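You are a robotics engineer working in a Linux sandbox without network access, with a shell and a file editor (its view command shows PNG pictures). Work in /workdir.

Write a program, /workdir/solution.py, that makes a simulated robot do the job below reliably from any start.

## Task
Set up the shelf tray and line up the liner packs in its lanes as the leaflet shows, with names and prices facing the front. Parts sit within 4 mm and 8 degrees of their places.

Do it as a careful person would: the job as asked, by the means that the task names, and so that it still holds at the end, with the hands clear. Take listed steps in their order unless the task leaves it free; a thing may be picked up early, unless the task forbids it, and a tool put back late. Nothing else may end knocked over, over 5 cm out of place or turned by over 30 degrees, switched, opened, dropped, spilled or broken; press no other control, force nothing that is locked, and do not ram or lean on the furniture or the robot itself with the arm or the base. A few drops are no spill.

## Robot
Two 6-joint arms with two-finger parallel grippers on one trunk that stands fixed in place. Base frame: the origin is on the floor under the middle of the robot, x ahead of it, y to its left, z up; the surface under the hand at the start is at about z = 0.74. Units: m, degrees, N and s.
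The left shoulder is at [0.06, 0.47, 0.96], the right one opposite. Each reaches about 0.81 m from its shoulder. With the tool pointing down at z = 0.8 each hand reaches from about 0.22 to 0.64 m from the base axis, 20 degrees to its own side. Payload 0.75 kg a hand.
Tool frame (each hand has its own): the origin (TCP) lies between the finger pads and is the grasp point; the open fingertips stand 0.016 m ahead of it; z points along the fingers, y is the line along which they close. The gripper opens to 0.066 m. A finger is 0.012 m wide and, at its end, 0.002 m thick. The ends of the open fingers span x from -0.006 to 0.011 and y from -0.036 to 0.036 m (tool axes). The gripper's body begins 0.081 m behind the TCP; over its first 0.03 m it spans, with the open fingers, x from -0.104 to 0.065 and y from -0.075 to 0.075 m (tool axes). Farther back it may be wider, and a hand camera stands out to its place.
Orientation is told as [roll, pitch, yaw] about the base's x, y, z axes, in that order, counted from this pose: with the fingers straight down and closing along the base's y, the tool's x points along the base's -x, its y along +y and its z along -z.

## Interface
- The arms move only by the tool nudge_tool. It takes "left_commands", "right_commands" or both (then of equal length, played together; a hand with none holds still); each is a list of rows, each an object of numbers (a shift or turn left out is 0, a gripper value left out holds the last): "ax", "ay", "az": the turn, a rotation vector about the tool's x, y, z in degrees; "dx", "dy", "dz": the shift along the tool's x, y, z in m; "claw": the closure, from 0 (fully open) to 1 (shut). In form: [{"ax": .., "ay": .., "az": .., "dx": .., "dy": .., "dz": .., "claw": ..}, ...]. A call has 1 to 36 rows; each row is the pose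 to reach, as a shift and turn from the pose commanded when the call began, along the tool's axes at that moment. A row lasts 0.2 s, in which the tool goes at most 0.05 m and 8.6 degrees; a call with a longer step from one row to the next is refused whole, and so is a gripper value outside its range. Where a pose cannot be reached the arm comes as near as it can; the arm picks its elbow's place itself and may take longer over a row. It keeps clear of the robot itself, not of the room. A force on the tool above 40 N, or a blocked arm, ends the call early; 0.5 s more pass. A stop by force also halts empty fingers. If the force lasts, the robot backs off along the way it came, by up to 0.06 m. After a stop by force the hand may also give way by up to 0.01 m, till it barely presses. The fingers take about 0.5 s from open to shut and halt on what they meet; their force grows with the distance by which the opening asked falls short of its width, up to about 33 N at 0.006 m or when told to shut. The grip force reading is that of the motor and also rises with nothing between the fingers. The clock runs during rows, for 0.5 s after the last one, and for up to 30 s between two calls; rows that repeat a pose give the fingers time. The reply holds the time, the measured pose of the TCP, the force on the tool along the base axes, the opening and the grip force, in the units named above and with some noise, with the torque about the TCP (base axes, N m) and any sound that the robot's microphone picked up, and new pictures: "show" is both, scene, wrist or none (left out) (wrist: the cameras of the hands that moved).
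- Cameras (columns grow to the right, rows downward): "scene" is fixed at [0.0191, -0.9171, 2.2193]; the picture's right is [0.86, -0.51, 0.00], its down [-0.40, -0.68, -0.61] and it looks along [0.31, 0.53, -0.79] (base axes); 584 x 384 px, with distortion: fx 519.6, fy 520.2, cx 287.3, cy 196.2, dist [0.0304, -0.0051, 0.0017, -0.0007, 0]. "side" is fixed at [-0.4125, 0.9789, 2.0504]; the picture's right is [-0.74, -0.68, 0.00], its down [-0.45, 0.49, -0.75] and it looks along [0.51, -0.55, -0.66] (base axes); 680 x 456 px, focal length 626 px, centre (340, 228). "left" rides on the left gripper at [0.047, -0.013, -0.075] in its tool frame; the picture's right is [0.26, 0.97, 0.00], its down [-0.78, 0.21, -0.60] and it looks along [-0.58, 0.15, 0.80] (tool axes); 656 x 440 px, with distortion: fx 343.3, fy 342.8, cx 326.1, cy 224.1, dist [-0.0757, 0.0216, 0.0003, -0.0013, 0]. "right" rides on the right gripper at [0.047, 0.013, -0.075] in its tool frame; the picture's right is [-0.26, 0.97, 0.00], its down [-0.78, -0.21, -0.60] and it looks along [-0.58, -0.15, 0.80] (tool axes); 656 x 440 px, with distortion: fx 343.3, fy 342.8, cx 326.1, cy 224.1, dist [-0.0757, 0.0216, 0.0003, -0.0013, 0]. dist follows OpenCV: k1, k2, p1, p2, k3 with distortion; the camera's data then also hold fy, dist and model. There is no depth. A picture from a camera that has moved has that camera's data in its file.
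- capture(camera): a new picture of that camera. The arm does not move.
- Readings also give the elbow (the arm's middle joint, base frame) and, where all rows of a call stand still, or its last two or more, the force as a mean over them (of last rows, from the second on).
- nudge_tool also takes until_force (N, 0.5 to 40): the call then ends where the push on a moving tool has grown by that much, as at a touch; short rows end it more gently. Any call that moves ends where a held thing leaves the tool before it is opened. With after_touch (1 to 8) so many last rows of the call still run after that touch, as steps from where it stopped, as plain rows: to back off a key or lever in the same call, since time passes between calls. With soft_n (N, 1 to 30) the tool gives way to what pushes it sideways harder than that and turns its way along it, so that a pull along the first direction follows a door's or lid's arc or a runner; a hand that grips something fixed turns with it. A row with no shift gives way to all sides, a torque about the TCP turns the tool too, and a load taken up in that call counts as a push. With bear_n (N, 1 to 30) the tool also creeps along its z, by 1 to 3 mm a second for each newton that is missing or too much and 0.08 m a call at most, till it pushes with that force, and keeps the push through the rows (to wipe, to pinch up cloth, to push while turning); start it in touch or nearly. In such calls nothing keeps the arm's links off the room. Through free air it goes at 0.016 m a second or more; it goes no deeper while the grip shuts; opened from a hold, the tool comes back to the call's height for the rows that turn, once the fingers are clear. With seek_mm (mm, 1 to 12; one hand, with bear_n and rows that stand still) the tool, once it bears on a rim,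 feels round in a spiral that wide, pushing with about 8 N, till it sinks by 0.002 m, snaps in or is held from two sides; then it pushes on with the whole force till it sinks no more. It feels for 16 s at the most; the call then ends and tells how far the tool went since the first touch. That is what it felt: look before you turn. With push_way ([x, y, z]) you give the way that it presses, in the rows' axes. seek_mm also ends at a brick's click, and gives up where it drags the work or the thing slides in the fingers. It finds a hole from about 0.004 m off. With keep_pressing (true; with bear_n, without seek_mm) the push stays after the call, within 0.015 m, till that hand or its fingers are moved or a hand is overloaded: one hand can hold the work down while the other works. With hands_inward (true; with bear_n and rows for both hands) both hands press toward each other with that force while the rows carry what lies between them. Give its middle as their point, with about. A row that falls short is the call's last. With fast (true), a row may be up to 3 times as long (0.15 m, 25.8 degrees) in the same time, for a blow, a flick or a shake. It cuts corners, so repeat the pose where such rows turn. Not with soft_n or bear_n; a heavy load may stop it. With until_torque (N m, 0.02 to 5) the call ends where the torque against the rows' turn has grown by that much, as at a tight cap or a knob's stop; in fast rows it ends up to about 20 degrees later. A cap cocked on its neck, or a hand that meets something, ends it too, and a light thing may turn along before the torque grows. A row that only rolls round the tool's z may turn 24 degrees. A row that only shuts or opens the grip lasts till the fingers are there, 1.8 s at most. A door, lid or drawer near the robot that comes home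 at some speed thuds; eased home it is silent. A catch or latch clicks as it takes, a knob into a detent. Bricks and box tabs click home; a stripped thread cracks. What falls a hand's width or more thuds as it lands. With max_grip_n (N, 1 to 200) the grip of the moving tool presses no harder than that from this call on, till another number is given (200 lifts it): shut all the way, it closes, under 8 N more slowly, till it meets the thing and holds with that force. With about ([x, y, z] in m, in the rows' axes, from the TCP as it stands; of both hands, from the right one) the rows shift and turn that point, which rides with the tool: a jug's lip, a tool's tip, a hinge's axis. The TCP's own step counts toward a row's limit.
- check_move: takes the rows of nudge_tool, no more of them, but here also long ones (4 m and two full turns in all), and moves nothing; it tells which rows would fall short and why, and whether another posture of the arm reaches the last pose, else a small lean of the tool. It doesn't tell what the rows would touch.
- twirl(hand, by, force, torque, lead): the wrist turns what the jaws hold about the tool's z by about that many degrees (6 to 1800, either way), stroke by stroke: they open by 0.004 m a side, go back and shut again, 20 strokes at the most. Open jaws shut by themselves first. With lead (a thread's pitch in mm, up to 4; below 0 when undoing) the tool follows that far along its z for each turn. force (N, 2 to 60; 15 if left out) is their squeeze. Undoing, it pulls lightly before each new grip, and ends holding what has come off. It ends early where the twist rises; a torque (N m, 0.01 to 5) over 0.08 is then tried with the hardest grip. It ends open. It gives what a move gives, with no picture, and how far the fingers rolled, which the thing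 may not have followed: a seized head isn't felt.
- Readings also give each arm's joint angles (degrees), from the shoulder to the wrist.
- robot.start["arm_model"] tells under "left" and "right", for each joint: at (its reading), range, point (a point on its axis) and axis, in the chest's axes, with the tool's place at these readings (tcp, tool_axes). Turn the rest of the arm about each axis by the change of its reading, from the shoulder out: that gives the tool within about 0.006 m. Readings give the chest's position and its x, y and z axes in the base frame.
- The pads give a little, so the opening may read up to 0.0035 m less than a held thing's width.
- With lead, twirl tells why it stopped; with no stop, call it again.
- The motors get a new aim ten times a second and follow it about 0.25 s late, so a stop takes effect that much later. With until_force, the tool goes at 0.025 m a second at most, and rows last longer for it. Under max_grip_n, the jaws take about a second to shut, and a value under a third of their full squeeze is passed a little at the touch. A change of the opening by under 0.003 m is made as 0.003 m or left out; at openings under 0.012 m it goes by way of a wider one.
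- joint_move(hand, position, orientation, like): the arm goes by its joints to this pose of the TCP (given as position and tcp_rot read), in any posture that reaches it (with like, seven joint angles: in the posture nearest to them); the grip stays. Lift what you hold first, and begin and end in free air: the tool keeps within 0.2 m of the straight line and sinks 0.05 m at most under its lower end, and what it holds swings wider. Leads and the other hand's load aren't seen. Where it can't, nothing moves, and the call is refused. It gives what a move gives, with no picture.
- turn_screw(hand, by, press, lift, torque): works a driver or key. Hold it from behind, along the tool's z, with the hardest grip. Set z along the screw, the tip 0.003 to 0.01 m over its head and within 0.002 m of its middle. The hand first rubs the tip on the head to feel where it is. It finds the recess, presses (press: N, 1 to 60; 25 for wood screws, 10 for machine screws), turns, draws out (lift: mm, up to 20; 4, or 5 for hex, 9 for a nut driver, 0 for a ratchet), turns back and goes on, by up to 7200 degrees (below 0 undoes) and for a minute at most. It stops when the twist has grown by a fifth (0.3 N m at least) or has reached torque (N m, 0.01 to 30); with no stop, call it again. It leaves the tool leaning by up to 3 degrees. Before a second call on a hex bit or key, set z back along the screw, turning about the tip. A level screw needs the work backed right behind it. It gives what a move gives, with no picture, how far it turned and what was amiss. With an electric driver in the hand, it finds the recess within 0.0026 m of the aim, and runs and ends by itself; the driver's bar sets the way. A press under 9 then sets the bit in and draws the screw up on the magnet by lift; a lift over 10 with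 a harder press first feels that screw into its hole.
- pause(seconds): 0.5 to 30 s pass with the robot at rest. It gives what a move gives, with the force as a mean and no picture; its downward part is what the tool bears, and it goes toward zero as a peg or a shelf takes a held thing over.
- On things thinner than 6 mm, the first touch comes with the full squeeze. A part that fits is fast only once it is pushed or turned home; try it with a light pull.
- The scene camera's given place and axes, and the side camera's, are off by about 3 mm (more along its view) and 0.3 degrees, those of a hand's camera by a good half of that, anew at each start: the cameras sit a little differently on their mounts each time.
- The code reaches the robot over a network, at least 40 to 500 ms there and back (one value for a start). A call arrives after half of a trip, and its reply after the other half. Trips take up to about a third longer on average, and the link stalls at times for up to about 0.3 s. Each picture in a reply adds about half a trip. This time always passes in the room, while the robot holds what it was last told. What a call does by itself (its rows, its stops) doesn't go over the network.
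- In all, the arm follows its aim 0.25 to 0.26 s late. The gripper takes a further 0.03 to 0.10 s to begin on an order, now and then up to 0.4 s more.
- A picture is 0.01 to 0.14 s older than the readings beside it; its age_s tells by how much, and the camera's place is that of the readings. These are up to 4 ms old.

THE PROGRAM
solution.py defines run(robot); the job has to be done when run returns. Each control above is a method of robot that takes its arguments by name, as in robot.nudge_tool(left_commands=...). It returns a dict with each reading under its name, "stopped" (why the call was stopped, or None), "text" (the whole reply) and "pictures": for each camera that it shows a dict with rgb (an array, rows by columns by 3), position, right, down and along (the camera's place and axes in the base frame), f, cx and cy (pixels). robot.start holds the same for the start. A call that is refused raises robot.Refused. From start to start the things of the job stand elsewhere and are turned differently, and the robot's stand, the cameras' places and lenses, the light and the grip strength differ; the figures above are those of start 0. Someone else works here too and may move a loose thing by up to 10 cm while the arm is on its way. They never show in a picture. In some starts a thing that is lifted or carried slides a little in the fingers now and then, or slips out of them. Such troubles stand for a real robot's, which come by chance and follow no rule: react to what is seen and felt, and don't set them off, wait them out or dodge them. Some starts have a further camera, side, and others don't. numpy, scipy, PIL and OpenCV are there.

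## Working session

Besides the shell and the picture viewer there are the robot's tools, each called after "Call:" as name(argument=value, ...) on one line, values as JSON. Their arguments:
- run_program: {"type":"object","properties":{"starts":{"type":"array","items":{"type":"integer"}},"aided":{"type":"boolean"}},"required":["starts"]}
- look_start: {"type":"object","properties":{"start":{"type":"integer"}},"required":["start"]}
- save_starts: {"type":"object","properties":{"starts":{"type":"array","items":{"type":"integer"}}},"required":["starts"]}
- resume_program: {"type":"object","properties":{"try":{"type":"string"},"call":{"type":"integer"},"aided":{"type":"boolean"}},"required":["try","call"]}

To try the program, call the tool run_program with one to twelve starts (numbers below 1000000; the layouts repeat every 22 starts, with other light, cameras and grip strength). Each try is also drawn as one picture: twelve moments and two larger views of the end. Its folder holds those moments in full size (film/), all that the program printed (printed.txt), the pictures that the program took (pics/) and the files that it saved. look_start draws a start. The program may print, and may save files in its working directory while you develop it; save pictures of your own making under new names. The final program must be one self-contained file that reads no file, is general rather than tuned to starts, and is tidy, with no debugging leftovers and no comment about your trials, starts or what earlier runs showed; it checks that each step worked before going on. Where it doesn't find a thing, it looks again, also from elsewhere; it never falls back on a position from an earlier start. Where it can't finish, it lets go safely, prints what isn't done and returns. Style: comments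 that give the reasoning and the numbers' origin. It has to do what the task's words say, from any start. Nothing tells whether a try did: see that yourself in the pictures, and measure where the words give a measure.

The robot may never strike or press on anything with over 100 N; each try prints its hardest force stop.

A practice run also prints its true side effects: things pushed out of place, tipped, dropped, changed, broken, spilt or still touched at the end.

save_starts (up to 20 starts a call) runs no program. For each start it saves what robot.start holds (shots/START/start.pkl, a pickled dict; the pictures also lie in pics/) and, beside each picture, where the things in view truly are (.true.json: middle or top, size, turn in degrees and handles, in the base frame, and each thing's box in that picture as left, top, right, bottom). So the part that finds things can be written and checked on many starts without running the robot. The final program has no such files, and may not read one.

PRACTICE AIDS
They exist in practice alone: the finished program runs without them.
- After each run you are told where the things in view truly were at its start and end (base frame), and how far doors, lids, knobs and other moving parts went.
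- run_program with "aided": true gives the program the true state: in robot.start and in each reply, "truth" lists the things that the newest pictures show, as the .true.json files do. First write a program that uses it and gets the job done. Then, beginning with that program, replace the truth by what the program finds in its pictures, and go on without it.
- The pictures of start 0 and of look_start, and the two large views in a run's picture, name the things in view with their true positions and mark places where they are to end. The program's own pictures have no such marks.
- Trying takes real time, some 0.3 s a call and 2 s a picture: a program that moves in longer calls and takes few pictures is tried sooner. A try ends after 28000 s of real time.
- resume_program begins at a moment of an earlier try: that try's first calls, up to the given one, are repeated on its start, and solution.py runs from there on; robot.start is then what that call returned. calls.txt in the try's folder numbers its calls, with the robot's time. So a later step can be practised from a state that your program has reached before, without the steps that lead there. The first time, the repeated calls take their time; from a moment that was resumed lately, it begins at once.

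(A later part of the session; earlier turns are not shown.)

```bash
cd /workdir && cat src/g_job.py
```

```text
# ---------------------------------------------------------------- grips and places

LIFT = 85 * MM          # carries a part's underside over the tallest one, the 70 mm back plate
PULL = 122 * MM         # brings the back slot within reach and leaves the tray's middle 45 mm inside the mat's edge
# The space over the mat and round it in which loose parts may stand, seen or not.
CROWD = Shape([(box((-270, 175), (-530, 530), (0, 66)), "film")], 1.0)
IN_STAND = spread((3, 2, 0.2), (2, 0.1, 1))
TRAY_STILL, TRAY_MOVED = spread((1, 1, 0.4), (0.1, 0.1, 0.3)), spread((40, 40, 0.4), (0.1, 0.1, 5))


def grip(point, tilt, lean=0, flip=0):
    """The tool with its fingertips at a point, closing along y; tilt turns it about y, lean about x."""
    return pose(turn(Y, tilt) @ turn(X, lean) @ turn(Z, flip) @ DOWN, point) @ shift(*-TIP)


def grips(part):
    """Ways to take a part by its faces, with their costs.

    The hand tilts along the part, and holds a plate off centre, where the reach needs it. Packs end 8 mm apart
    and the fence 14 mm from them, which admits only the ends of the wedge-shaped fingers. For a pack that is out
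    of reach otherwise, the hand also leans across it.
    """
    depth = {"back plate": 24, "divider": 20, "fence": 10}.get(part.kind, 10) * MM
    offsets = (-0.4, -0.3, -0.15, 0, 0.15, 0.3, 0.4) if part.length > 0.1 else (0,)
    leans = (0, -15, 15, -25, 25) if part.is_pack else (0,)
    found = []
    for offset, tilt, lean, flip in itertools.product(offsets, range(-48, 49, 6), leans, (0, 180)):
        G = grip((offset * part.length, 0, part.height - depth - part.thickness / 2 * np.sin(abs(lean) * DEG)), tilt, lean, flip)
        # With the camera's side of the hand down, it would see the part at a grazing angle.
        found.append((G, (tilt / 35) ** 2 + 8 * offset ** 2 + abs(lean) / 3 + 3 * max(-G[2, 0], 0)))
    return map(np.array, zip(*found))


class Place(Frame):
    """Where a part belongs in the tray, and the part that is meant for it."""

    def __init__(self, tray, kind, x, y, yaw=-90):
        super().__init__(flat(x * MM, y * MM, FLOOR * MM, yaw), tray)
        self.kind, self.part = kind, None

    def poses(self):
        """Unprinted plates go in either way round."""
        printed = self.kind.endswith(("pack", "ticket"))
        return [self.world() @ flat(0, 0, 0, yaw) for yaw in ((0,) if printed else (0, 180))]

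    def offset(self, part):
        return min((difference(T, part.world()) for T in self.poses()), key=lambda x: abs(x[5]))

    def holds(self, part, shift_mm=2.5):
        """Well inside the 4 mm and 8 degrees asked for; a plate has to be down in its slot at both ends."""
        x = self.offset(part)
        return (np.linalg.norm(x[:2]) < shift_mm * MM and np.linalg.norm(x[3:]) < 6 * DEG
                and x[2] + abs(x[4]) * part.length / 2 < 5 * MM)


def leaflet_steps(tray):
    """The places in the leaflet's order. Lanes fill from the back; the plain one is on the robot's left."""
    places = [Place(tray, "back plate", BACK_X, 0)]
    places += [Place(tray, "divider", (BACK_X + FENCE_X) / 2, y, 0) for y in (LANE, 0, -LANE)]
    lanes = (("plain", LANE / 2), ("rose", -LANE / 2))
    places += [Place(tray, name + " pack", x, y) for name, y in lanes for x in PACK_X]
    places += [Place(tray, "fence", FENCE_X, 0)]
    return places + [Place(tray, name + " ticket", TICKET_X, y) for name, y in lanes]


# Camera orientations to choose from: every direction from 42 degrees up, and every roll about it.
AIM = unit(np.array([0, -0.17, 1]))     # the clearest part of the picture, just above the fingertips
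SIGHTS = np.array([turn(Z, azimuth) @ turn(Y, 90 + elevation) @ turn(Z, roll) @ turn(X, -9.6)
                   for azimuth in range(0, 360, 20) for elevation in (84, 70, 56, 42) for roll in range(0, 360, 30)])


# ---------------------------------------------------------------- the job

class Job:
    def __init__(self, robot):
        self.robot = robot
        self.arms = [Arm(robot, "left"), Arm(robot, "right")]
        self.arms[0].other, self.arms[1].other = self.arms[::-1]
        self.tray = Frame(np.eye(4), None, tray_shape())
        self.mat = Frame(np.eye(4), self.tray, mat_shape())
        self.crowd = Frame(np.eye(4), self.mat, CROWD)
        self.parts, self.places, self.home = [], leaflet_steps(self.tray), None

    def things(self, but=None):
        """Everything that stands on the table."""
        held = [arm.held for arm in self.arms]
        return [self.tray, self.mat] + [p for p in self.parts if p is not but and p not in held]

    def scene(self, arm):
        """Everything that an arm's camera may have in view."""
        return [self.tray, self.mat] + self.parts + arm.other.limbs()[:7]

    # ------------------------------------------------------------ going about

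    def path(self, arm, goal):
        """A clear way in joint space: straight if possible, else bowed up and back by shoulder and elbow."""
        things, other = self.things() + [self.crowd], arm.other.limbs()

        def room(q):
            limbs = arm.limbs(q)
            return min(clearance(limbs, things, 12 * MM), clearance(limbs, other, 42 * MM) - 30 * MM)

        needed = min(room(arm.q), room(goal)) - 2 * MM
        for bow in ((0, 0), (-3, 0), (-6, 0), (-10, 0), (-15, 10), (-30, 25), (-45, 35), (-65, 45)):
            u = np.linspace(0, 1, int(max(np.abs(goal - arm.q).max() / 5, -bow[0] / 2)) + 3)[1:, None]
            u = (1 - np.cos(np.pi * u)) / 4 + u / 2         # eases in and out
            path = arm.q + (goal - arm.q) * u + np.sin(np.pi * u) * np.r_[0, bow, 0, 0, 0]
            path[:-1] = np.clip(path[:-1], LOW - 4, HIGH + 4)
            if all(room(q) >= needed for q in path[:-1]):
                return path
        return None

    def travel(self, arm, goal):
        """Takes an arm that is above the parts to these joint angles. Ends early if what it holds slips out."""
        for _ in range(4):
            if not arm.command_known:
                arm.jump(arm.q - play(arm.side, arm.q)[0])
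            path = self.path(arm, goal)
            if path is None and not self.parked(arm.other):
                self.park(arm.other)
                path = self.path(arm, goal)
            if path is None:
                break
            if arm.follow(path) or self.dropped(arm):
                return
        raise Stuck(f"the {arm.name} arm finds no way")

    def rest(self, arm):
        return solve(arm.side, pose(DOWN, (0.3, 0.5 * arm.side, 1.03)))

    def parked(self, arm):
        return np.abs(arm.q - self.rest(arm)).max() < 6

    def park(self, arm):
        if not self.parked(arm):
            self.travel(arm, self.rest(arm))

    def dropped(self, arm):
        """Notes it if the last call ended because the held part left the fingers."""
        lost = arm.held is not None and arm.stop is not None and "force" not in arm.stop
        if lost:
            self.forget(arm.held)
        return lost

    def forget(self, part):
        self.parts.remove(part)
        for place in self.places:
            if place.part is part:
                place.part = None
        for arm in self.arms:
            if arm.held is part:
                arm.held = None

    # ------------------------------------------------------------ looking

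    def viewpoint(self, arm, points, distance, dislike, avoid=(), keep_off=()):
        """Joint angles from which the camera sees most of the points; dislike rates the directions of sight."""
        rotations = np.r_[SIGHTS, SIGHTS]
        sights = rotations @ AIM
        cameras = np.tile(np.eye(4), (len(sights), 1, 1))
        cameras[:, :3, :3] = rotations
        cameras[:, :3, 3] = points.mean(0) - sights * distance * np.repeat((1, 1.3), len(SIGHTS))[:, None]
        tools = cameras @ inv(arm.mount)
        cost = (arm.strain(tools) + dislike(sights) + np.repeat((0, 0.4), len(SIGHTS))
                + np.abs(solve(arm.side, tools) - arm.q).max(1) / 300)
        for eye in avoid:
            cost += 2 * np.exp(-((cameras[:, :3, 3] - eye) ** 2).sum(1) / 0.07 ** 2)
        other = arm.other.limbs()
        lens, best = copy.copy(arm.lens), (np.inf, None)
        for k in np.argsort(cost)[:250]:
            if cost[k] >= best[0]:
                break
            lens.frame = Frame(cameras[k])
            total = cost[k] + 4 * (1 - lens.sees(points, other[:7] + list(keep_off)).mean())
            if total < best[0]:
                q = arm.joints(tools[k])
                limbs = arm.limbs(q)
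                if (clearance(limbs, self.things() + [self.crowd], 0.03) >= 0.03
                        and clearance(limbs, other + list(keep_off), 0.06) >= 0.06):
                    best = total, q
        if best[1] is None:
            raise Stuck(f"the {arm.name} camera finds no viewpoint")
        return best[1]

    def look(self, arm, *aim, **limits):
        if arm.claw:
            arm.open(OPEN)
        self.travel(arm, self.viewpoint(arm, *aim, **limits))
        return arm.view()

    def tray_points(self):
        return apply(self.tray.T, box((-135, -95, 115, 135), (-95, -45, 0, 45, 95), (RAIL_TOP,)))

    def locate_tray(self):
        """A first estimate from whichever camera shows the tray. From here on it defines where things are."""
        for arm in self.arms:
            arm.jump(self.rest(arm))
        for camera in ("scene", "side"):
            if camera in self.robot.start["pictures"]:
                if find_tray(View(self.robot.capture(camera=camera)["pictures"][camera]), self.tray, self.things()):
                    return
        for y, arm in itertools.product((0.1, -0.05), self.arms):
            arm.jump(solve(arm.side, pose(DOWN, (0.32, y * arm.side, 1.05))))
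            found = find_tray(arm.view(), self.tray, self.things())
            arm.jump(self.rest(arm))
            if found:
                return
        raise Stuck("the tray isn't to be seen")

    def calibrate(self, arm):
        """The readings are off by up to 12 mm and 6 degrees; pictures of the tray from varied postures mend that."""
        self.park(arm.other)
        used, eyes = 0, []
        for batch in range(3):
            shots = []
            for k in range(6 if batch else 8):
                # Round the arm's side of the tray, steeply and flatly in turn.
                way = turn(Z, -arm.side * (0, 75, 30, 110)[k % 4]) @ turn(Y, (45, 80, 62)[k % 3]) @ X
                self.travel(arm, self.viewpoint(arm, self.tray_points(), 0.25, lambda s: 8 * (1 - s @ way), avoid=eyes))
                shots.append((arm.picture(), arm.q))
                eyes.append(apply(arm.tool.T, arm.mount[:3, 3]))
            if used or arm.fit_mount([picture for picture, _ in shots]):
                used += sum(arm.learn(*shot, self.tray, self.scene(arm)) for shot in shots)
            if used >= 6:
                return
        raise Stuck(f"the {arm.name} camera doesn't make out the tray")

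    def see_tray(self, view, arm):
        return any(Fit(view, [self.tray], self.scene(arm), self.tray, prior, least=0.65).good
                   for prior in (TRAY_STILL, TRAY_STILL * (5, 5, 1, 1, 1, 5) * (5, 5, 1, 1, 1, 5), TRAY_MOVED))

    def measure(self, view, arm, part, prior):
        if part.is_pack:
            return fit_print(view, part, self.scene(arm), prior) > 0
        return Fit(view, [part], self.scene(arm), part, prior).good

    def views_of(self, arm, part, also=np.zeros((0, 3)), keep_off=()):
        """Pictures of a part from up to three viewpoints that suit it."""
        marks = box((-0.5, -0.4, 0, 0.4, 0.5), (0,), (0.3, 1)) * (part.length / MM, 0, part.height / MM)
        points, eyes = np.r_[apply(part.world(), marks), also], []

        def dislike(sights):
            # Packs from above; plates obliquely, so that both face and line show; tickets from their printed side.
            across = sights @ part.world()[:3, 1]
            across = across if part.kind.endswith("ticket") else np.abs(across)
            return 4 * (1 + sights[:, 2]) if part.is_pack else 16 * (across - 0.45) ** 2 + 4 * (sights[:, 2] + 0.75) ** 2

        for _ in range(3):
            view = self.look(arm, points, 0.18 + part.length / 3 + 0.03 * bool(len(also)), dislike, avoid=eyes, keep_off=keep_off)
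            eyes.append(view.eye())
            yield view

    def missing(self, kinds):
        return [kind for kind in kinds if sum(p.kind == kind for p in self.parts) < sum(p.kind == kind for p in self.places)]

    def survey(self, kinds, near=None):
        """Looks over the mat and the table round it until all parts of these kinds are known."""
        beside = [(x, y * side) for x, y in ((10, 250), (60, 320), (-70, 300), (60, 200)) for side in (1, -1)]
        around = [(x, y) for x in (-200, -50, 100) for y in (-440, -300, -150, 0, 150, 300, 440)]
        spots = [apply(self.mat.world(), np.array([x, y, 35]) * MM) for x, y in beside + around]
        if near is not None:
            spots = [near] * 2 + sorted(spots, key=lambda s: np.linalg.norm(s - near))[:14]
        for packs in (True, False):
            for k, spot in enumerate(spots):
                wanted = [kind for kind in self.missing(kinds) if kind.endswith("pack") == packs]
                if not wanted:
                    break
                arm = self.arms[bool(spot[1] < 0)]
                # Packs show best from above; plates obliquely, from the outside and from the robot's side in turn.
                way = -Z if packs else turn(Z, -arm.side * (55, 80, 15)[k // 2 % 3]) @ turn(Y, 56) @ X
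                view = self.look(arm, spot + box((-110, 0, 110), (-70, 0, 70), (0,)), 0.25 if packs else 0.3,
                                 lambda sights: 25 * (1 - sights @ way))
                for part in find_packs(view, self.things()[:2]) if packs else find_plates(view, self.scene(arm), wanted):
                    if clearance([part], self.parts) > 1 * MM:
                        self.parts.append(part)

    # ------------------------------------------------------------ planning

    def fits(self, arm, T, gap, part=None):
        """Whether the hand has room at T. The fingertips may brush a neighbour; the rest keeps clear."""
        hand, things = arm.hand(T, gap), self.things(but=part)
        own = [Frame(part.world(), None, part.shape)] if part else []
        return (clearance(hand[2:4], things, 4 * MM) >= 4 * MM and clearance(hand[4:], things + own, 6 * MM) >= 6 * MM
                and clearance(hand[:2], things, 0) > -2 * MM)

    def effort(self, arm, tools):
        return arm.strain(tools) + arm.strain(shift(z=LIFT) @ tools)

    def stops(self, part, place):
        """Free places where a part can be set down on its way, to be taken anew or by the other hand."""
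        if part.is_pack:
            poses = [self.tray.T @ flat(-70 * MM, y * MM, FLOOR * MM, -90) for y in (LANE / 2, -LANE / 2)]
            poses += [self.mat.world() @ flat(x * MM, y * MM, 0, yaw) for x in (-115, -10) for y in (175, 275, 375)
                      for yaw in (-90, 0, 180)]
        else:
            poses = [T for p in self.places if p is not place and KINDS[p.kind][0] == KINDS[part.kind][0] for T in p.poses()]
        others = [p for p in self.parts if p is not part]
        return [T for T in poses if clearance([Frame(T, None, part.shape)], others) > (5 * MM if part.is_pack else 1 * MM)
                and np.linalg.norm(T[:3, 3] - part.world()[:3, 3]) > 0.02]

    def plan(self, part, place, holder=None):
        """The first leg of the cheapest way to the place, over at most two stops: (cost, arm, grip, destination)."""
        G, cost = grips(part)
        if holder:
            G, cost = np.r_[[inv(part.T)], G], np.r_[0, cost]
        goals = place.poses()
        poses = [part.world()] + goals + self.stops(part, place)
        effort = np.array([[self.effort(arm, T @ G) for arm in self.arms] for T in poses])
        if holder:
            effort[:, :, 0][:, [arm is not holder for arm in self.arms]] = np.inf
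            effort[0] = np.inf
            effort[0, self.arms.index(holder), 0] = 0
        checked, actual = set(), part.T

        def leg(a, b):
            while True:
                total = effort[a] + effort[b] + cost
                if holder and a:
                    total[:, 0] = np.inf
                i, k = np.unravel_index(total.argmin(), total.shape)
                new = [p for p in (b, a) if (p, k) not in checked and (p or not holder)]
                if not new or total[i, k] == np.inf:
                    return total[i, k], self.arms[i], G[k], poses[b]
                checked.add((new[0], k))
                parent, own = part.parent, part.T
                part.put(poses[new[0]])
                gap = OPEN if abs(G[k][2, 1]) > 0.2 and new[0] == a else part.thickness + 3 * MM
                if not self.fits(self.arms[i], poses[new[0]] @ G[k], gap, part):
                    effort[new[0], :, k] = np.inf
                part.T, part.parent = own, parent

        # Cost from each pose on to the end, working back from the place; a stop costs as much as an awkward grip.
        onward = {b: 0 for b in range(1, 1 + len(goals))}
        best = (np.inf, None, None, None)
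        for stops in range(3):
            for b in sorted(onward, key=onward.get):
                if onward[b] < best[0]:
                    first = leg(0, b)
                    best = min(best, (first[0] + onward[b],) + first[1:], key=lambda option: option[0])
            if best[0] < 7 * (stops + 1) or stops == 2:
                break
            near = sorted(onward, key=onward.get)[:4]
            for a in range(1 + len(goals), len(poses)):
                if np.isfinite(effort[0] + effort[a]).any() or not stops:
                    onward[a] = min([onward.get(a, np.inf)] + [leg(a, b)[0] + onward[b] + 7 for b in near if b != a])
        return best

    # ------------------------------------------------------------ moving the tray

    def drag_tray(self, goal, handles, squeeze):
        """Slides the tray to a pose with the hand at one of these tool poses (tray frame), watched by the other."""
        start = self.tray.T
        cost = np.array([self.effort(arm, start @ handles) + self.effort(arm, goal @ handles) for arm in self.arms])
        cost += 3 * (1 + handles[:, 2, 2])
        for i, k in zip(*np.unravel_index(np.argsort(cost, None), cost.shape)):
            arm, G = self.arms[i], handles[k]
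            if cost[i, k] == np.inf:
                raise Stuck("the tray is out of reach")
            if clearance(arm.hand(start @ G, 0.03)[2:], self.things(), 4 * MM) >= 4 * MM:
                break
        watcher = arm.other
        self.park(watcher)
        arm.open(24 * MM if squeeze else OPEN)
        self.travel(arm, arm.joints(shift(z=LIFT) @ start @ G))
        swept = arm.limbs(arm.joints(start @ G)) + arm.limbs(arm.joints(goal @ G))
        self.check_tray(watcher, swept)
        start, off = self.tray.T, shift(0 if squeeze else -8 * MM)
        arm.settle(shift(z=0.02) @ self.tray.T @ off @ G, TIP[None], 1 * MM)
        if arm.settle(self.tray.T @ off @ G, TIP[None], 1.5 * MM, pace=8 * MM):
            if squeeze:
                arm.shut(200)
            way = difference(start, goal)
            legs = int(np.linalg.norm(way[:3]) / 0.025) + 1
            for share in np.r_[np.arange(1, legs + 1) * 0.97 / legs, 0.99, 1]:
                aim = start @ step(way * share) @ G
                if not arm.line(aim, pace=8 * MM, learn=False):
                    break
                arm.drag += np.clip(0.8 * (arm.q - arm.joints(aim)), -1.5, 1.5)
            # Take the strain out of the arm before letting go.
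            arm.drag = np.zeros(6)
            arm.send([arm.q - play(arm.side, arm.q)[0]] * 2)
            self.tray.T = arm.tool.T @ inv(G)
            self.tray.T = flat(*self.tray.T[:2, 3], MAT_TOP, yaw_of(self.tray.T))
        if squeeze:
            arm.open(24 * MM)
        else:
            arm.line(shift(-5 * MM) @ arm.tool.T)
        arm.line(shift(z=LIFT) @ arm.tool.T)
        self.check_tray(watcher)

    def check_tray(self, arm, keep_off=()):
        eyes = []
        for _ in range(3):
            view = self.look(arm, self.tray_points(), 0.27, lambda s: 3 * (1 + s[:, 2]), avoid=eyes, keep_off=keep_off)
            if self.see_tray(view, arm):
                return
            eyes.append(view.eye())
        raise Stuck("the tray isn't to be seen")

    def pull_tray(self):
        """No hand reaches the back slot where the tray stands, so it is drawn nearer by the middle divider's rails."""
        goal = self.home @ shift(-PULL)
        handles = np.array([grip((-0.1, 0, 9 * MM), tilt, 0, flip) for tilt in (-22, -28) for flip in (0, 180)])
        for _ in range(3):
            if np.abs(difference(goal, self.tray.T) / (0.008, 0.012, 1, 1, 1, 5 * DEG)).max() < 1:
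                return
            self.drag_tray(goal, handles, squeeze=True)
        raise Stuck("the tray doesn't come nearer")

    def push_tray(self):
        """Both open fingertips against the front rails push the tray back without turning it."""
        goal = self.home @ shift(-8 * MM)
        handles = np.array([grip((-0.149, 0, 6 * MM), tilt, 0, flip) for tilt in (-8, -12, -16, -20) for flip in (0, 180)])
        for _ in range(4):
            if difference(goal, self.tray.T)[0] > -0.012:
                return
            self.drag_tray(goal, handles, squeeze=False)
        raise Stuck("the tray doesn't go back")

    # ------------------------------------------------------------ moving a part

    def pick(self, arm, part, G):
        """Takes a part and lifts it. Returns whether it hangs in the hand."""
        self.park(arm.other)
        if arm.claw:
            arm.open(OPEN)
        # Someone may have moved it meanwhile. From over the grip, the camera sees a pack well but a plate edge on.
        planned = part.world()
        if part.is_pack:
            self.travel(arm, arm.joints(shift(z=LIFT) @ planned @ G))
        views = itertools.chain([arm.view()] if part.is_pack else [], self.views_of(arm, part))
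        if not any(self.measure(view, arm, part, ON_MAT if part.is_pack else IN_STAND) for view in views):
            self.forget(part)
            self.survey([part.kind], near=planned[:3, 3] + 0.035 * Z)
            return False
        T = part.world() @ G
        self.travel(arm, arm.joints(shift(z=LIFT) @ T))
        gaps = (OPEN, 60 * MM, 55 * MM) if part.is_pack else (24 * MM, 14 * MM)
        arm.open(next((gap for gap in gaps if self.fits(arm, T, gap, part)), gaps[-1]))
        arm.settle(shift(z=0.028) @ T, TIP[None], 1 * MM)
        there = arm.settle(T, TIP[None], 1 * MM, pace=8 * MM)
        held = inv(arm.tool.T) @ part.world()
        if there:
            arm.shut(GRIP[part.is_pack])
        if not (there and arm.grips(part)):
            arm.open(gaps[0])
            arm.line(shift(z=LIFT) @ T)
            return False
        # The fingers centre the part and turn its faces square to them.
        square = shift(*TIP) @ pose(turn(np.cross(held[:3, 1], Y * np.sign(held[1, 1])), 1 / DEG)) @ shift(*-TIP) @ held
        square[1, 3] = 0
        part.T, part.parent, part.shape, arm.held = square, arm.tool, SHAPES[part.kind, False], part
        if not (arm.line(shift(z=0.02) @ arm.tool.T, pace=6 * MM, learn=False) and arm.line(shift(z=LIFT) @ T)):
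            self.dropped(arm)
        return arm.held is not None

    def watch(self, arm, part, goal):
        """The other hand's camera measures the tray, and a held plate against it. Returns whether it did."""
        watcher, low = arm.other, arm.limbs(arm.joints(goal @ inv(part.T)))[:7]
        if part.is_pack:
            return self.check_tray(watcher, low)
        return any(self.see_tray(view, watcher) and self.measure_held(view, watcher, part)
                   for view in self.views_of(watcher, part, self.tray_points()[::2], low))

    def measure_held(self, view, arm, part):
        """A held part can slide along the fingers and swing about the line between them, but little else."""
        pivot = Frame(pose(part.T[:3, :3], TIP - 4 * MM * Z), part.parent)
        x, y, z = apply(inv(pivot.T), part.T[:3, 3])
        lever = np.eye(6)
        lever[:3, 3:] = [[0, z, -y], [-z, 0, x], [y, -x, 0]]
        priors = [spread((slide, 0.9, slide), (1.2, swing, 0.5)) for slide, swing in ((2, 2), (6, 10))]
        return any(self.measure(view, arm, part, lever @ prior @ lever.T) for prior in priors)

    def put(self, arm, part, goal):
        """Sets the held part down at a pose in the tray or on the mat, and lets go."""
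        base = self.tray if np.abs(apply(inv(self.tray.T), goal[:3, 3])[:2] / (0.146, 0.102)).max() < 1 else self.mat
        goal = Frame(inv(base.world()) @ goal, base)

        def tool(height):
            return shift(z=height) @ goal.world() @ inv(part.T)

        def corners():
            return apply(part.T, box((-0.5, 0.5), (0,), (0,)) * part.length / MM)

        self.travel(arm, arm.joints(tool(LIFT)))
        for attempt in range(4):
            if arm.held is None:
                return
            if part.is_pack:
                if base is self.tray and not attempt:
                    self.watch(arm, part, goal.world())
                self.measure_held(arm.view(), arm, part)
                arm.line(tool(0.066))
                arm.line(tool(0.017))
                self.measure_held(arm.view(), arm, part)
            else:
                arm.line(tool(0.035))
                self.watch(arm, part, goal.world())
            if not arm.settle(tool(0.017), corners(), 0.7 * MM, pace=8 * MM) and self.dropped(arm):
                return
            end = 4 * MM if part.kind == "fence" else -1.5 * MM
            arm.line(tool(end), pace=4 * MM, learn=False)
            if self.dropped(arm):
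                return
            if arm.miss(tool(max(end, 0)), corners())[:, 2].max() < 6.5 * MM:
                break
            arm.line(tool(0.02))
        arm.open(part.thickness + (3.5 * MM if part.is_pack or part.kind == "fence" else 10 * MM))
        arm.held = None
        part.put(goal.world(), base if base is self.tray else None)
        arm.line(shift(z=0.015) @ arm.tool.T, pace=5 * MM, learn=False)
        arm.line(shift(z=LIFT - 0.015) @ arm.tool.T)
        seer, prior = (arm, ON_MAT) if part.is_pack else (arm.other, spread((2, 1, 3), (3, 2, 0.5)))
        if part.is_pack:
            arm.open(OPEN)
        for view in itertools.chain([seer.view()], self.views_of(seer, part)):
            self.see_tray(view, seer)
            if self.measure(view, seer, part, prior):
                return
        self.forget(part)

    def fill(self, place):
        """Brings a part to its place and sees that it sits there."""
        for _ in range(8):
            if place.part and place.holds(place.part):
                return
            taken = [p.part for p in self.places]
            if not any(p.kind == place.kind and p not in taken for p in self.parts) and not place.part:
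                self.survey([place.kind], near=place.world()[:3, 3])
            choice = [place.part] if place.part else [p for p in self.parts if p.kind == place.kind and p not in taken]
            if not choice:
                raise Stuck(f"no {place.kind} is to be seen")
            (cost, arm, G, _), part = min(((self.plan(p, place), p) for p in choice), key=lambda option: option[0][0])
            if cost == np.inf:
                raise Stuck(f"the {place.kind} is out of reach")
            origin, place.part = part.world(), part
            if self.pick(arm, part, G):
                if part.is_pack:
                    self.measure_held(arm.view(), arm, part)
                cost, _, _, goal = self.plan(part, place, holder=arm)
                self.put(arm, part, goal if cost < np.inf else origin)
        raise Stuck(f"the {place.kind} doesn't come to sit in its place")

    def prepare(self):
        self.locate_tray()
        self.home = self.tray.T
        self.mat.put(self.tray.T @ shift(2 * MM))
        for arm in self.arms:
            self.calibrate(arm)
        self.survey(KINDS)


GRIP = (200, 15)
```

```bash
cd /workdir && cat src/a_geo.py src/b_shape.py src/c_models.py
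```

```text
import copy
import itertools

import cv2
import numpy as np
from scipy.optimize import least_squares
from scipy.spatial import ConvexHull
from scipy.spatial.transform import Rotation

# ---------------------------------------------------------------- poses (4 x 4 matrices, m)

MM = 0.001
DEG = np.pi / 180
X, Y, Z = np.eye(3)
DOWN = np.diag([-1.0, 1.0, -1.0])       # the tool's axes at roll, pitch and yaw 0


def turn(axis, degrees):
    return cv2.Rodrigues(np.asarray(axis, float) * degrees * DEG)[0]


def rotvec(R):
    return Rotation.from_matrix(R).as_rotvec()


def pose(R=np.eye(3), t=(0, 0, 0)):
    T = np.eye(4)
    T[:3, :3], T[:3, 3] = R, t
    return T


def shift(x=0.0, y=0.0, z=0.0):
    return pose(t=(x, y, z))


def flat(x, y, z, yaw=0.0):
    return pose(turn(Z, yaw), (x, y, z))


def inv(T):
    return pose(T[:3, :3].T, -T[:3, :3].T @ T[:3, 3])


def apply(T, points):
    return np.asarray(points) @ T[:3, :3].T + T[:3, 3]


def step(x):
    """The pose for a shift x[:3] and a turn x[3:] (m, rad)."""
    return pose(turn(x[3:], 1 / DEG), x[:3])


def difference(A, B):
    """Shift and turn from A to B, in A's axes."""
    D = inv(A) @ B
    return np.r_[D[:3, 3], rotvec(D[:3, :3])]


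def yaw_of(T):
    return np.arctan2(T[1, 0], T[0, 0]) / DEG


def unit(v):
    return v / np.linalg.norm(v, axis=-1, keepdims=True)


def spread(shift_mm, turn_deg):
    """The covariance of a pose from its standard deviations, each one number or one per axis."""
    return np.diag(np.r_[np.ones(3) * shift_mm * MM, np.ones(3) * turn_deg * DEG] ** 2 + 1e-14)


# ---------------------------------------------------------------- shapes

# Colours as the hands' cameras show them. Only ratios are used, so light and colour cast drop out.
COLOURS = {
    "white": (185, 195, 205), "shade": (115, 122, 132), "rail": (68, 75, 85), "mat": (105, 115, 130),
    "rim": (105, 85, 55), "table": (150, 132, 100), "leaflet": (160, 160, 150), "robot": (28, 28, 30),
    "teal": (32, 70, 78), "yellow": (90, 78, 30), "rose": (120, 58, 82), "black": (33, 37, 45),
    "plain": (142, 146, 152), "film": (150, 150, 150),
}
COLOUR_NAMES = list(COLOURS)
LOG_COLOURS = np.log(np.array(list(COLOURS.values()), float) + 10)


def contrast(own, behind):
    """The change of log colour across an outline; zero where it doesn't show reliably."""
    change = LOG_COLOURS[COLOUR_NAMES.index(behind)] - LOG_COLOURS[COLOUR_NAMES.index(own)]
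    if own in ("rim", "shade", "film"):                         # side faces and packs: their look varies
        return 0 * change
    if behind == "film" and own not in ("teal", "yellow", "black"):
        return 0 * change
    if own in ("rail", "mat"):                                  # lit bevels are as grey as the mat
        return change * (behind in {"rail": ["white"], "mat": ["rim", "table"]}[own])
    if {own, behind} & {"teal", "yellow", "rose"}:              # glossy: light or dark by the angle, but of one hue
        change = change - change.mean()
    return change * (np.linalg.norm(change) > 0.3)


CONTRAST = np.array([[contrast(own, behind) for behind in COLOURS] for own in COLOURS])


def box(x, y, z):
    """Corners of a box from its ranges in mm."""
    return np.array(list(itertools.product(x, y, z)), float) * MM


class Shape:
    """Convex solids, each given by its corners and a colour name."""

    def __init__(self, solids, spacing=8 * MM):
        planes, edges = [], []
        for k, (points, _) in enumerate(solids):
            hull = ConvexHull(points)
            planes.append(np.unique(np.round(hull.equations, 7) + 0.0, axis=0))
            for i, neighbours in enumerate(hull.neighbors):
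                for corner, j in enumerate(neighbours):
                    n1, n2 = hull.equations[[i, j], :3]
                    if j > i and n1 @ n2 < 1 - 1e-8:
                        a, b = points[np.delete(hull.simplices[i], corner)]
                        edges.append((a, b, n1, n2, k))
        most = max(map(len, planes))
        self.planes = np.array([np.resize(p, (most, 4)) for p in planes], np.float32)
        self.low = np.array([p.min(0) for p, _ in solids], np.float32)
        self.high = np.array([p.max(0) for p, _ in solids], np.float32)
        self.colour = np.array([COLOUR_NAMES.index(c) for _, c in solids])
        self.a, self.b, self.n1, self.n2, self.solid = map(np.array, zip(*edges))
        self.corners = np.concatenate([p for p, _ in solids])
        self.samples = np.concatenate([np.linspace(a, b, int(np.linalg.norm(b - a) / spacing) + 2)
                                       for a, b in zip(self.a, self.b)])
        self.middle = (self.low.min(0) + self.high.max(0)) / 2
        self.half = self.high.max(0) - self.middle

    def cast(self, origin, rays):
        """Distance along each ray to the first solid hit, and that solid's colour."""
        origin, rays = origin.astype(np.float32), rays.astype(np.float32) + 1e-12
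        distance, colour = np.full(len(rays), np.inf), np.full(len(rays), -1)
        near, far = 0, np.inf
        for i in range(3):
            t0 = (self.low[:, i] - origin[i]) / rays[:, i, None]
            t1 = (self.high[:, i] - origin[i]) / rays[:, i, None]
            near, far = np.maximum(near, np.minimum(t0, t1)), np.minimum(far, np.maximum(t0, t1))
        r, k = np.nonzero(near <= far)
        slope = (self.planes[k, :, :3] @ rays[r, :, None])[..., 0] + 1e-12
        t = -(self.planes[..., :3] @ origin + self.planes[..., 3])[k] / slope
        enter = np.where(slope < 0, t, -np.inf).max(1, initial=-np.inf)
        hit = np.nonzero((enter < np.where(slope > 0, t, np.inf).min(1, initial=np.inf)) & (enter > 0))[0]
        hit = hit[np.argsort(-enter[hit])]
        distance[r[hit]], colour[r[hit]] = enter[hit], self.colour[k[hit]]
        return distance, colour

    def clearance(self, points, enough):
        """A lower bound on the points' distance from the shape (negative inside), up to enough."""
        points = points[(np.abs(points - self.middle) < self.half + enough).all(1)]
        heights = points @ self.planes[..., :3].transpose(0, 2, 1) + self.planes[:, None, :, 3]
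        return heights.max(2).min(initial=enough)


class Frame:
    """A pose T in its parent frame, with a shape if it is a thing."""

    def __init__(self, T, parent=None, shape=None):
        self.T, self.parent, self.shape = T, parent, shape

    def world(self):
        return self.T if self.parent is None else self.parent.world() @ self.T

    def within(self, other):
        return self is other or (self.parent is not None and self.parent.within(other))

    def put(self, T, parent=None):
        """Sets the pose in the base frame, and the frame that it rides with from here on."""
        self.T, self.parent = T if parent is None else inv(parent.world()) @ T, parent


def cast(things, origin, rays):
    """Distance along each ray to the first thing hit, and the colour there."""
    distance, colour = np.full(len(rays), np.inf), np.full(len(rays), -1)
    for thing in things:
        T = thing.world()
        d, c = thing.shape.cast(apply(inv(T), origin), rays @ T[:3, :3])
        nearer = d < distance
        distance[nearer], colour[nearer] = d[nearer], c[nearer]
    return distance, colour


def clearance(movers, things, enough=0.02):
    """The least distance between two groups of things, up to enough."""
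    for thing in things:
        to_thing = inv(thing.world())
        for mover in movers:
            T, a, b = to_thing @ mover.world(), mover.shape, thing.shape
            if (np.abs(apply(T, a.middle) - b.middle) < b.half + np.abs(T[:3, :3]) @ a.half + enough).all():
                enough = min(b.clearance(apply(T, a.samples), enough), a.clearance(apply(inv(T), b.corners), enough))
    return enough


# ---------------------------------------------------------------- the kit (mm, measured in close-up pictures)

MAT_TOP = 0.748                 # m; the mat is 8 mm thick and lies on the table
FLOOR, RAIL_TOP = 5.5, 17.6     # above the tray's underside
BACK_X, FENCE_X, TICKET_X = 137.9, -122.0, -136.8       # the cross slots, from the tray's middle
LANE = 88.4                     # from divider to divider
PACK_X = (97.0, 37.8, -21.4, -80.6)                     # four packs spread evenly over a lane, as drawn
KINDS = {                       # length, thickness, height, colour
    "back plate": (192, 3, 70, "black"), "divider": (245, 3, 42, "teal"), "fence": (192, 3, 38, "yellow"),
    "plain ticket": (56, 3, 36, "plain"), "rose ticket": (56, 3, 36, "rose"),
    "plain pack": (73, 51, 59, "film"), "rose pack": (73, 51, 59, "film"),
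}


def part_shape(kind, standing):
    """A part's solids; on the mat, the blocks of its stand and their shade hide a plate's lowest 10 mm."""
    length, thickness, height, colour = KINDS[kind]
    x, y = np.array([-0.5, 0.5]) * length, np.array([-0.5, 0.5]) * thickness
    solids = [(box(x, y, (0, height)), colour)]
    if colour == "black":       # its glossy top edge shows light or dark, so the outline is put halfway across it
        solids = [(np.r_[box(x, y, (0, height - 5)), box(x, (0,), (height,))], colour)]
    if colour == "plain":       # only its top edge and its printed face are lighter than the mat
        solids = [(box(x, y, (0, height)), "shade"), (box(x * 1.001, y * 1.01, (height, height + 0.1)), "white"),
                  (box(x * 1.001, (y[0] - 0.1, y[0]), (0, height - 0.1)), colour)]
    if standing and colour != "film":
        solids.append((box(x * 1.005, y * 1.2, (0, 10)), "film"))
    return Shape(solids)


SHAPES = {(kind, standing): part_shape(kind, standing) for kind in KINDS for standing in (False, True)}


class Part(Frame):
    """A plate, ticket or pack. Origin: the middle of its underside; x runs along it; any print faces -y."""

    def __init__(self, kind, T, standing=True):
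        super().__init__(T, None, SHAPES[kind, standing])
        self.kind, self.is_pack = kind, kind.endswith("pack")
        self.length, self.thickness, self.height = np.array(KINDS[kind][:3]) * MM


def tray_shape():
    def rail(x, y, bevel, bevel_height):
        inner = [(a + bevel, b - bevel) for a, b in (sorted(x), sorted(y))]
        return np.r_[box(x, y, (FLOOR, RAIL_TOP - bevel_height)), box(*inner, (RAIL_TOP,))], "rail"

    def slot_floor(x, y):
        return box(x, y, (FLOOR, FLOOR + 0.5)), "rail"

    solids = [(box((-145.7, 145.3), (-102, 102), (FLOOR - 0.1, FLOOR)), "white"),
              (box((-145.68, 145.28), (-101.98, 101.98), (0, FLOOR - 0.2)), "shade")]
    for x, y, half in ((BACK_X, 0, 97.5), (FENCE_X, 0, 97.5), (TICKET_X, LANE / 2, 29.3), (TICKET_X, -LANE / 2, 29.3)):
        solids.append(slot_floor((x - 4, x + (10 if y else 4)), (y - half, y + half)))
        for s in (-1, 1):
            solids.append(rail((x + 2 * s, x + 5.85 * s), (y - half, y + half), 1.6, 2.5))
            solids.append(rail((x - 5.9, x + 5.9), (y + half * s, y + (half + 3.85) * s), 1.6, 2.5))
    for y, x in itertools.product((-LANE, 0, LANE), ((-116, -84.7), (100.5, 132))):
        solids.append(slot_floor(x, (y - 2, y + 2)))
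        solids += [rail(x, (y + 1.8 * s, y + 4.75 * s), 1.3, 3.2) for s in (-1, 1)]
    return Shape(solids)


def mat_shape():
    """The mat, the table round it and the leaflet that leans behind it; origin in the middle of its top."""
    return Shape([(box((-169.7, 169.7), (-430, 430), (-0.1, 0)), "mat"),
                  (box((-169.68, 169.68), (-429.98, 429.98), (-8, -0.2)), "rim"),
                  (box((169.7, 182), (-430, 430), (-8, -7)), "shade"),
                  (box((-340, 300), (-900, 600), (-40, -8)), "table"),
                  (np.r_[box((178, 183), (-205, 205), (-8,)), box((258, 263), (-205, 205), (265,))], "leaflet")], 1.0)


PRINTS = {                      # the film, the light wave, the dark wave and lettering
    "plain pack": ((205, 220, 235), (125, 170, 215), (25, 75, 150)),
    "rose pack": ((230, 100, 150), (232, 175, 205), (125, 25, 65)),
}


def pack_print(kind, blur, pitch):
    """Points on a pack's domed top and their colours: the name, a line of text and two waves at the front."""
    x, y = np.meshgrid(np.arange(-36, 36.1, 0.5), np.arange(-28, 28.1, 0.5))
    film, light, dark = np.array(PRINTS[kind], float)
    rgb = np.ones(x.shape + (3,)) * film
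    rgb[(np.abs(x) < 18.4) & (np.abs(y - 8.8) < 2.5)] += 0.47 * (dark - film)
    rgb[(np.abs(x) < 25.1) & (np.abs(y + 0.8) < 1.9)] += 0.4 * (dark - film)
    rgb[y < -13.3 - 1.8 * np.cos((x + 7.2) * 2 * np.pi / 23.7)] = light
    rgb[y < -18.4 + 1.8 * np.cos((x + 2.5) * 2 * np.pi / 23.7)] = dark
    rgb = cv2.GaussianBlur(rgb, (0, 0), 2 * blur)
    n = round(2 * pitch)
    x, y, rgb = (a[12:97:n, 12:133:n] for a in (x, y, rgb))     # 6 mm clear of the rounded edges
    return np.dstack([x, y, 62.2 - 3.0 * (x / 36) ** 2 - 3.7 * (y / 25) ** 2]) * MM, rgb


def tint(kind, rgb):
    """How strongly pixels have the hue of a pack's print, whatever the light: blue over red, or red over green."""
    more, less = (2, 0) if kind == "plain pack" else (0, 1)
    return np.log((rgb[..., more] + 10) / (rgb[..., less] + 10))


# ---------------------------------------------------------------- the hand (mm, tool axes)

def finger_shapes(side):
    """The wedge of a finger and its knuckle, from the pad's place (side: +1 or -1 along y)."""
    wedge = np.r_[box((-1.55, 8.4), (0, 1.8), (16,)),
                  np.array([(-20.75, 5.2, -38), (15.4, 5.2, -38), (19.1, 25.4, -38), (-10, 25.4, -38)]) * MM]
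    knuckle = [box((6, 25), (4, 28), (-64, -45)), np.r_[wedge[4:], box((-28, 16), (7, 32), (-81,))]]
    return [Shape([(p * (1, side, 1), "robot") for p in solids], spacing)
            for solids, spacing in (([wedge], 2 * MM), (knuckle, 8 * MM))]


FINGERS = {side: finger_shapes(side) for side in (-1, 1)}
TIP = np.array([3.4, 0, 16]) * MM       # between the ends of the fingers
OPEN = 0.066
# The body as the robot's description bounds it, the camera beside it, and the wrist behind both.
BODY = Shape([(box((-104, 65), (-75, 75), (-125, -81)), "robot"), (box((48, 68), (-35, 35), (-81, -76)), "robot"),
              (box((-50, 60), (-45, 45), (-230, -125)), "robot")], 12 * MM)
LINK = Shape([(box((-20, 320), (-45, 45), (-45, 45)), "robot")], 20 * MM)       # upper arm or forearm


def camera_mount(side):
    """The described place of a hand's camera (side: +1 left, -1 right)."""
    return pose(turn(Z, 165.15 * side) @ turn(Y, 36.62) @ turn(Z, -90), np.array([47.2, -12.45 * side, -75.45]) * MM)
```

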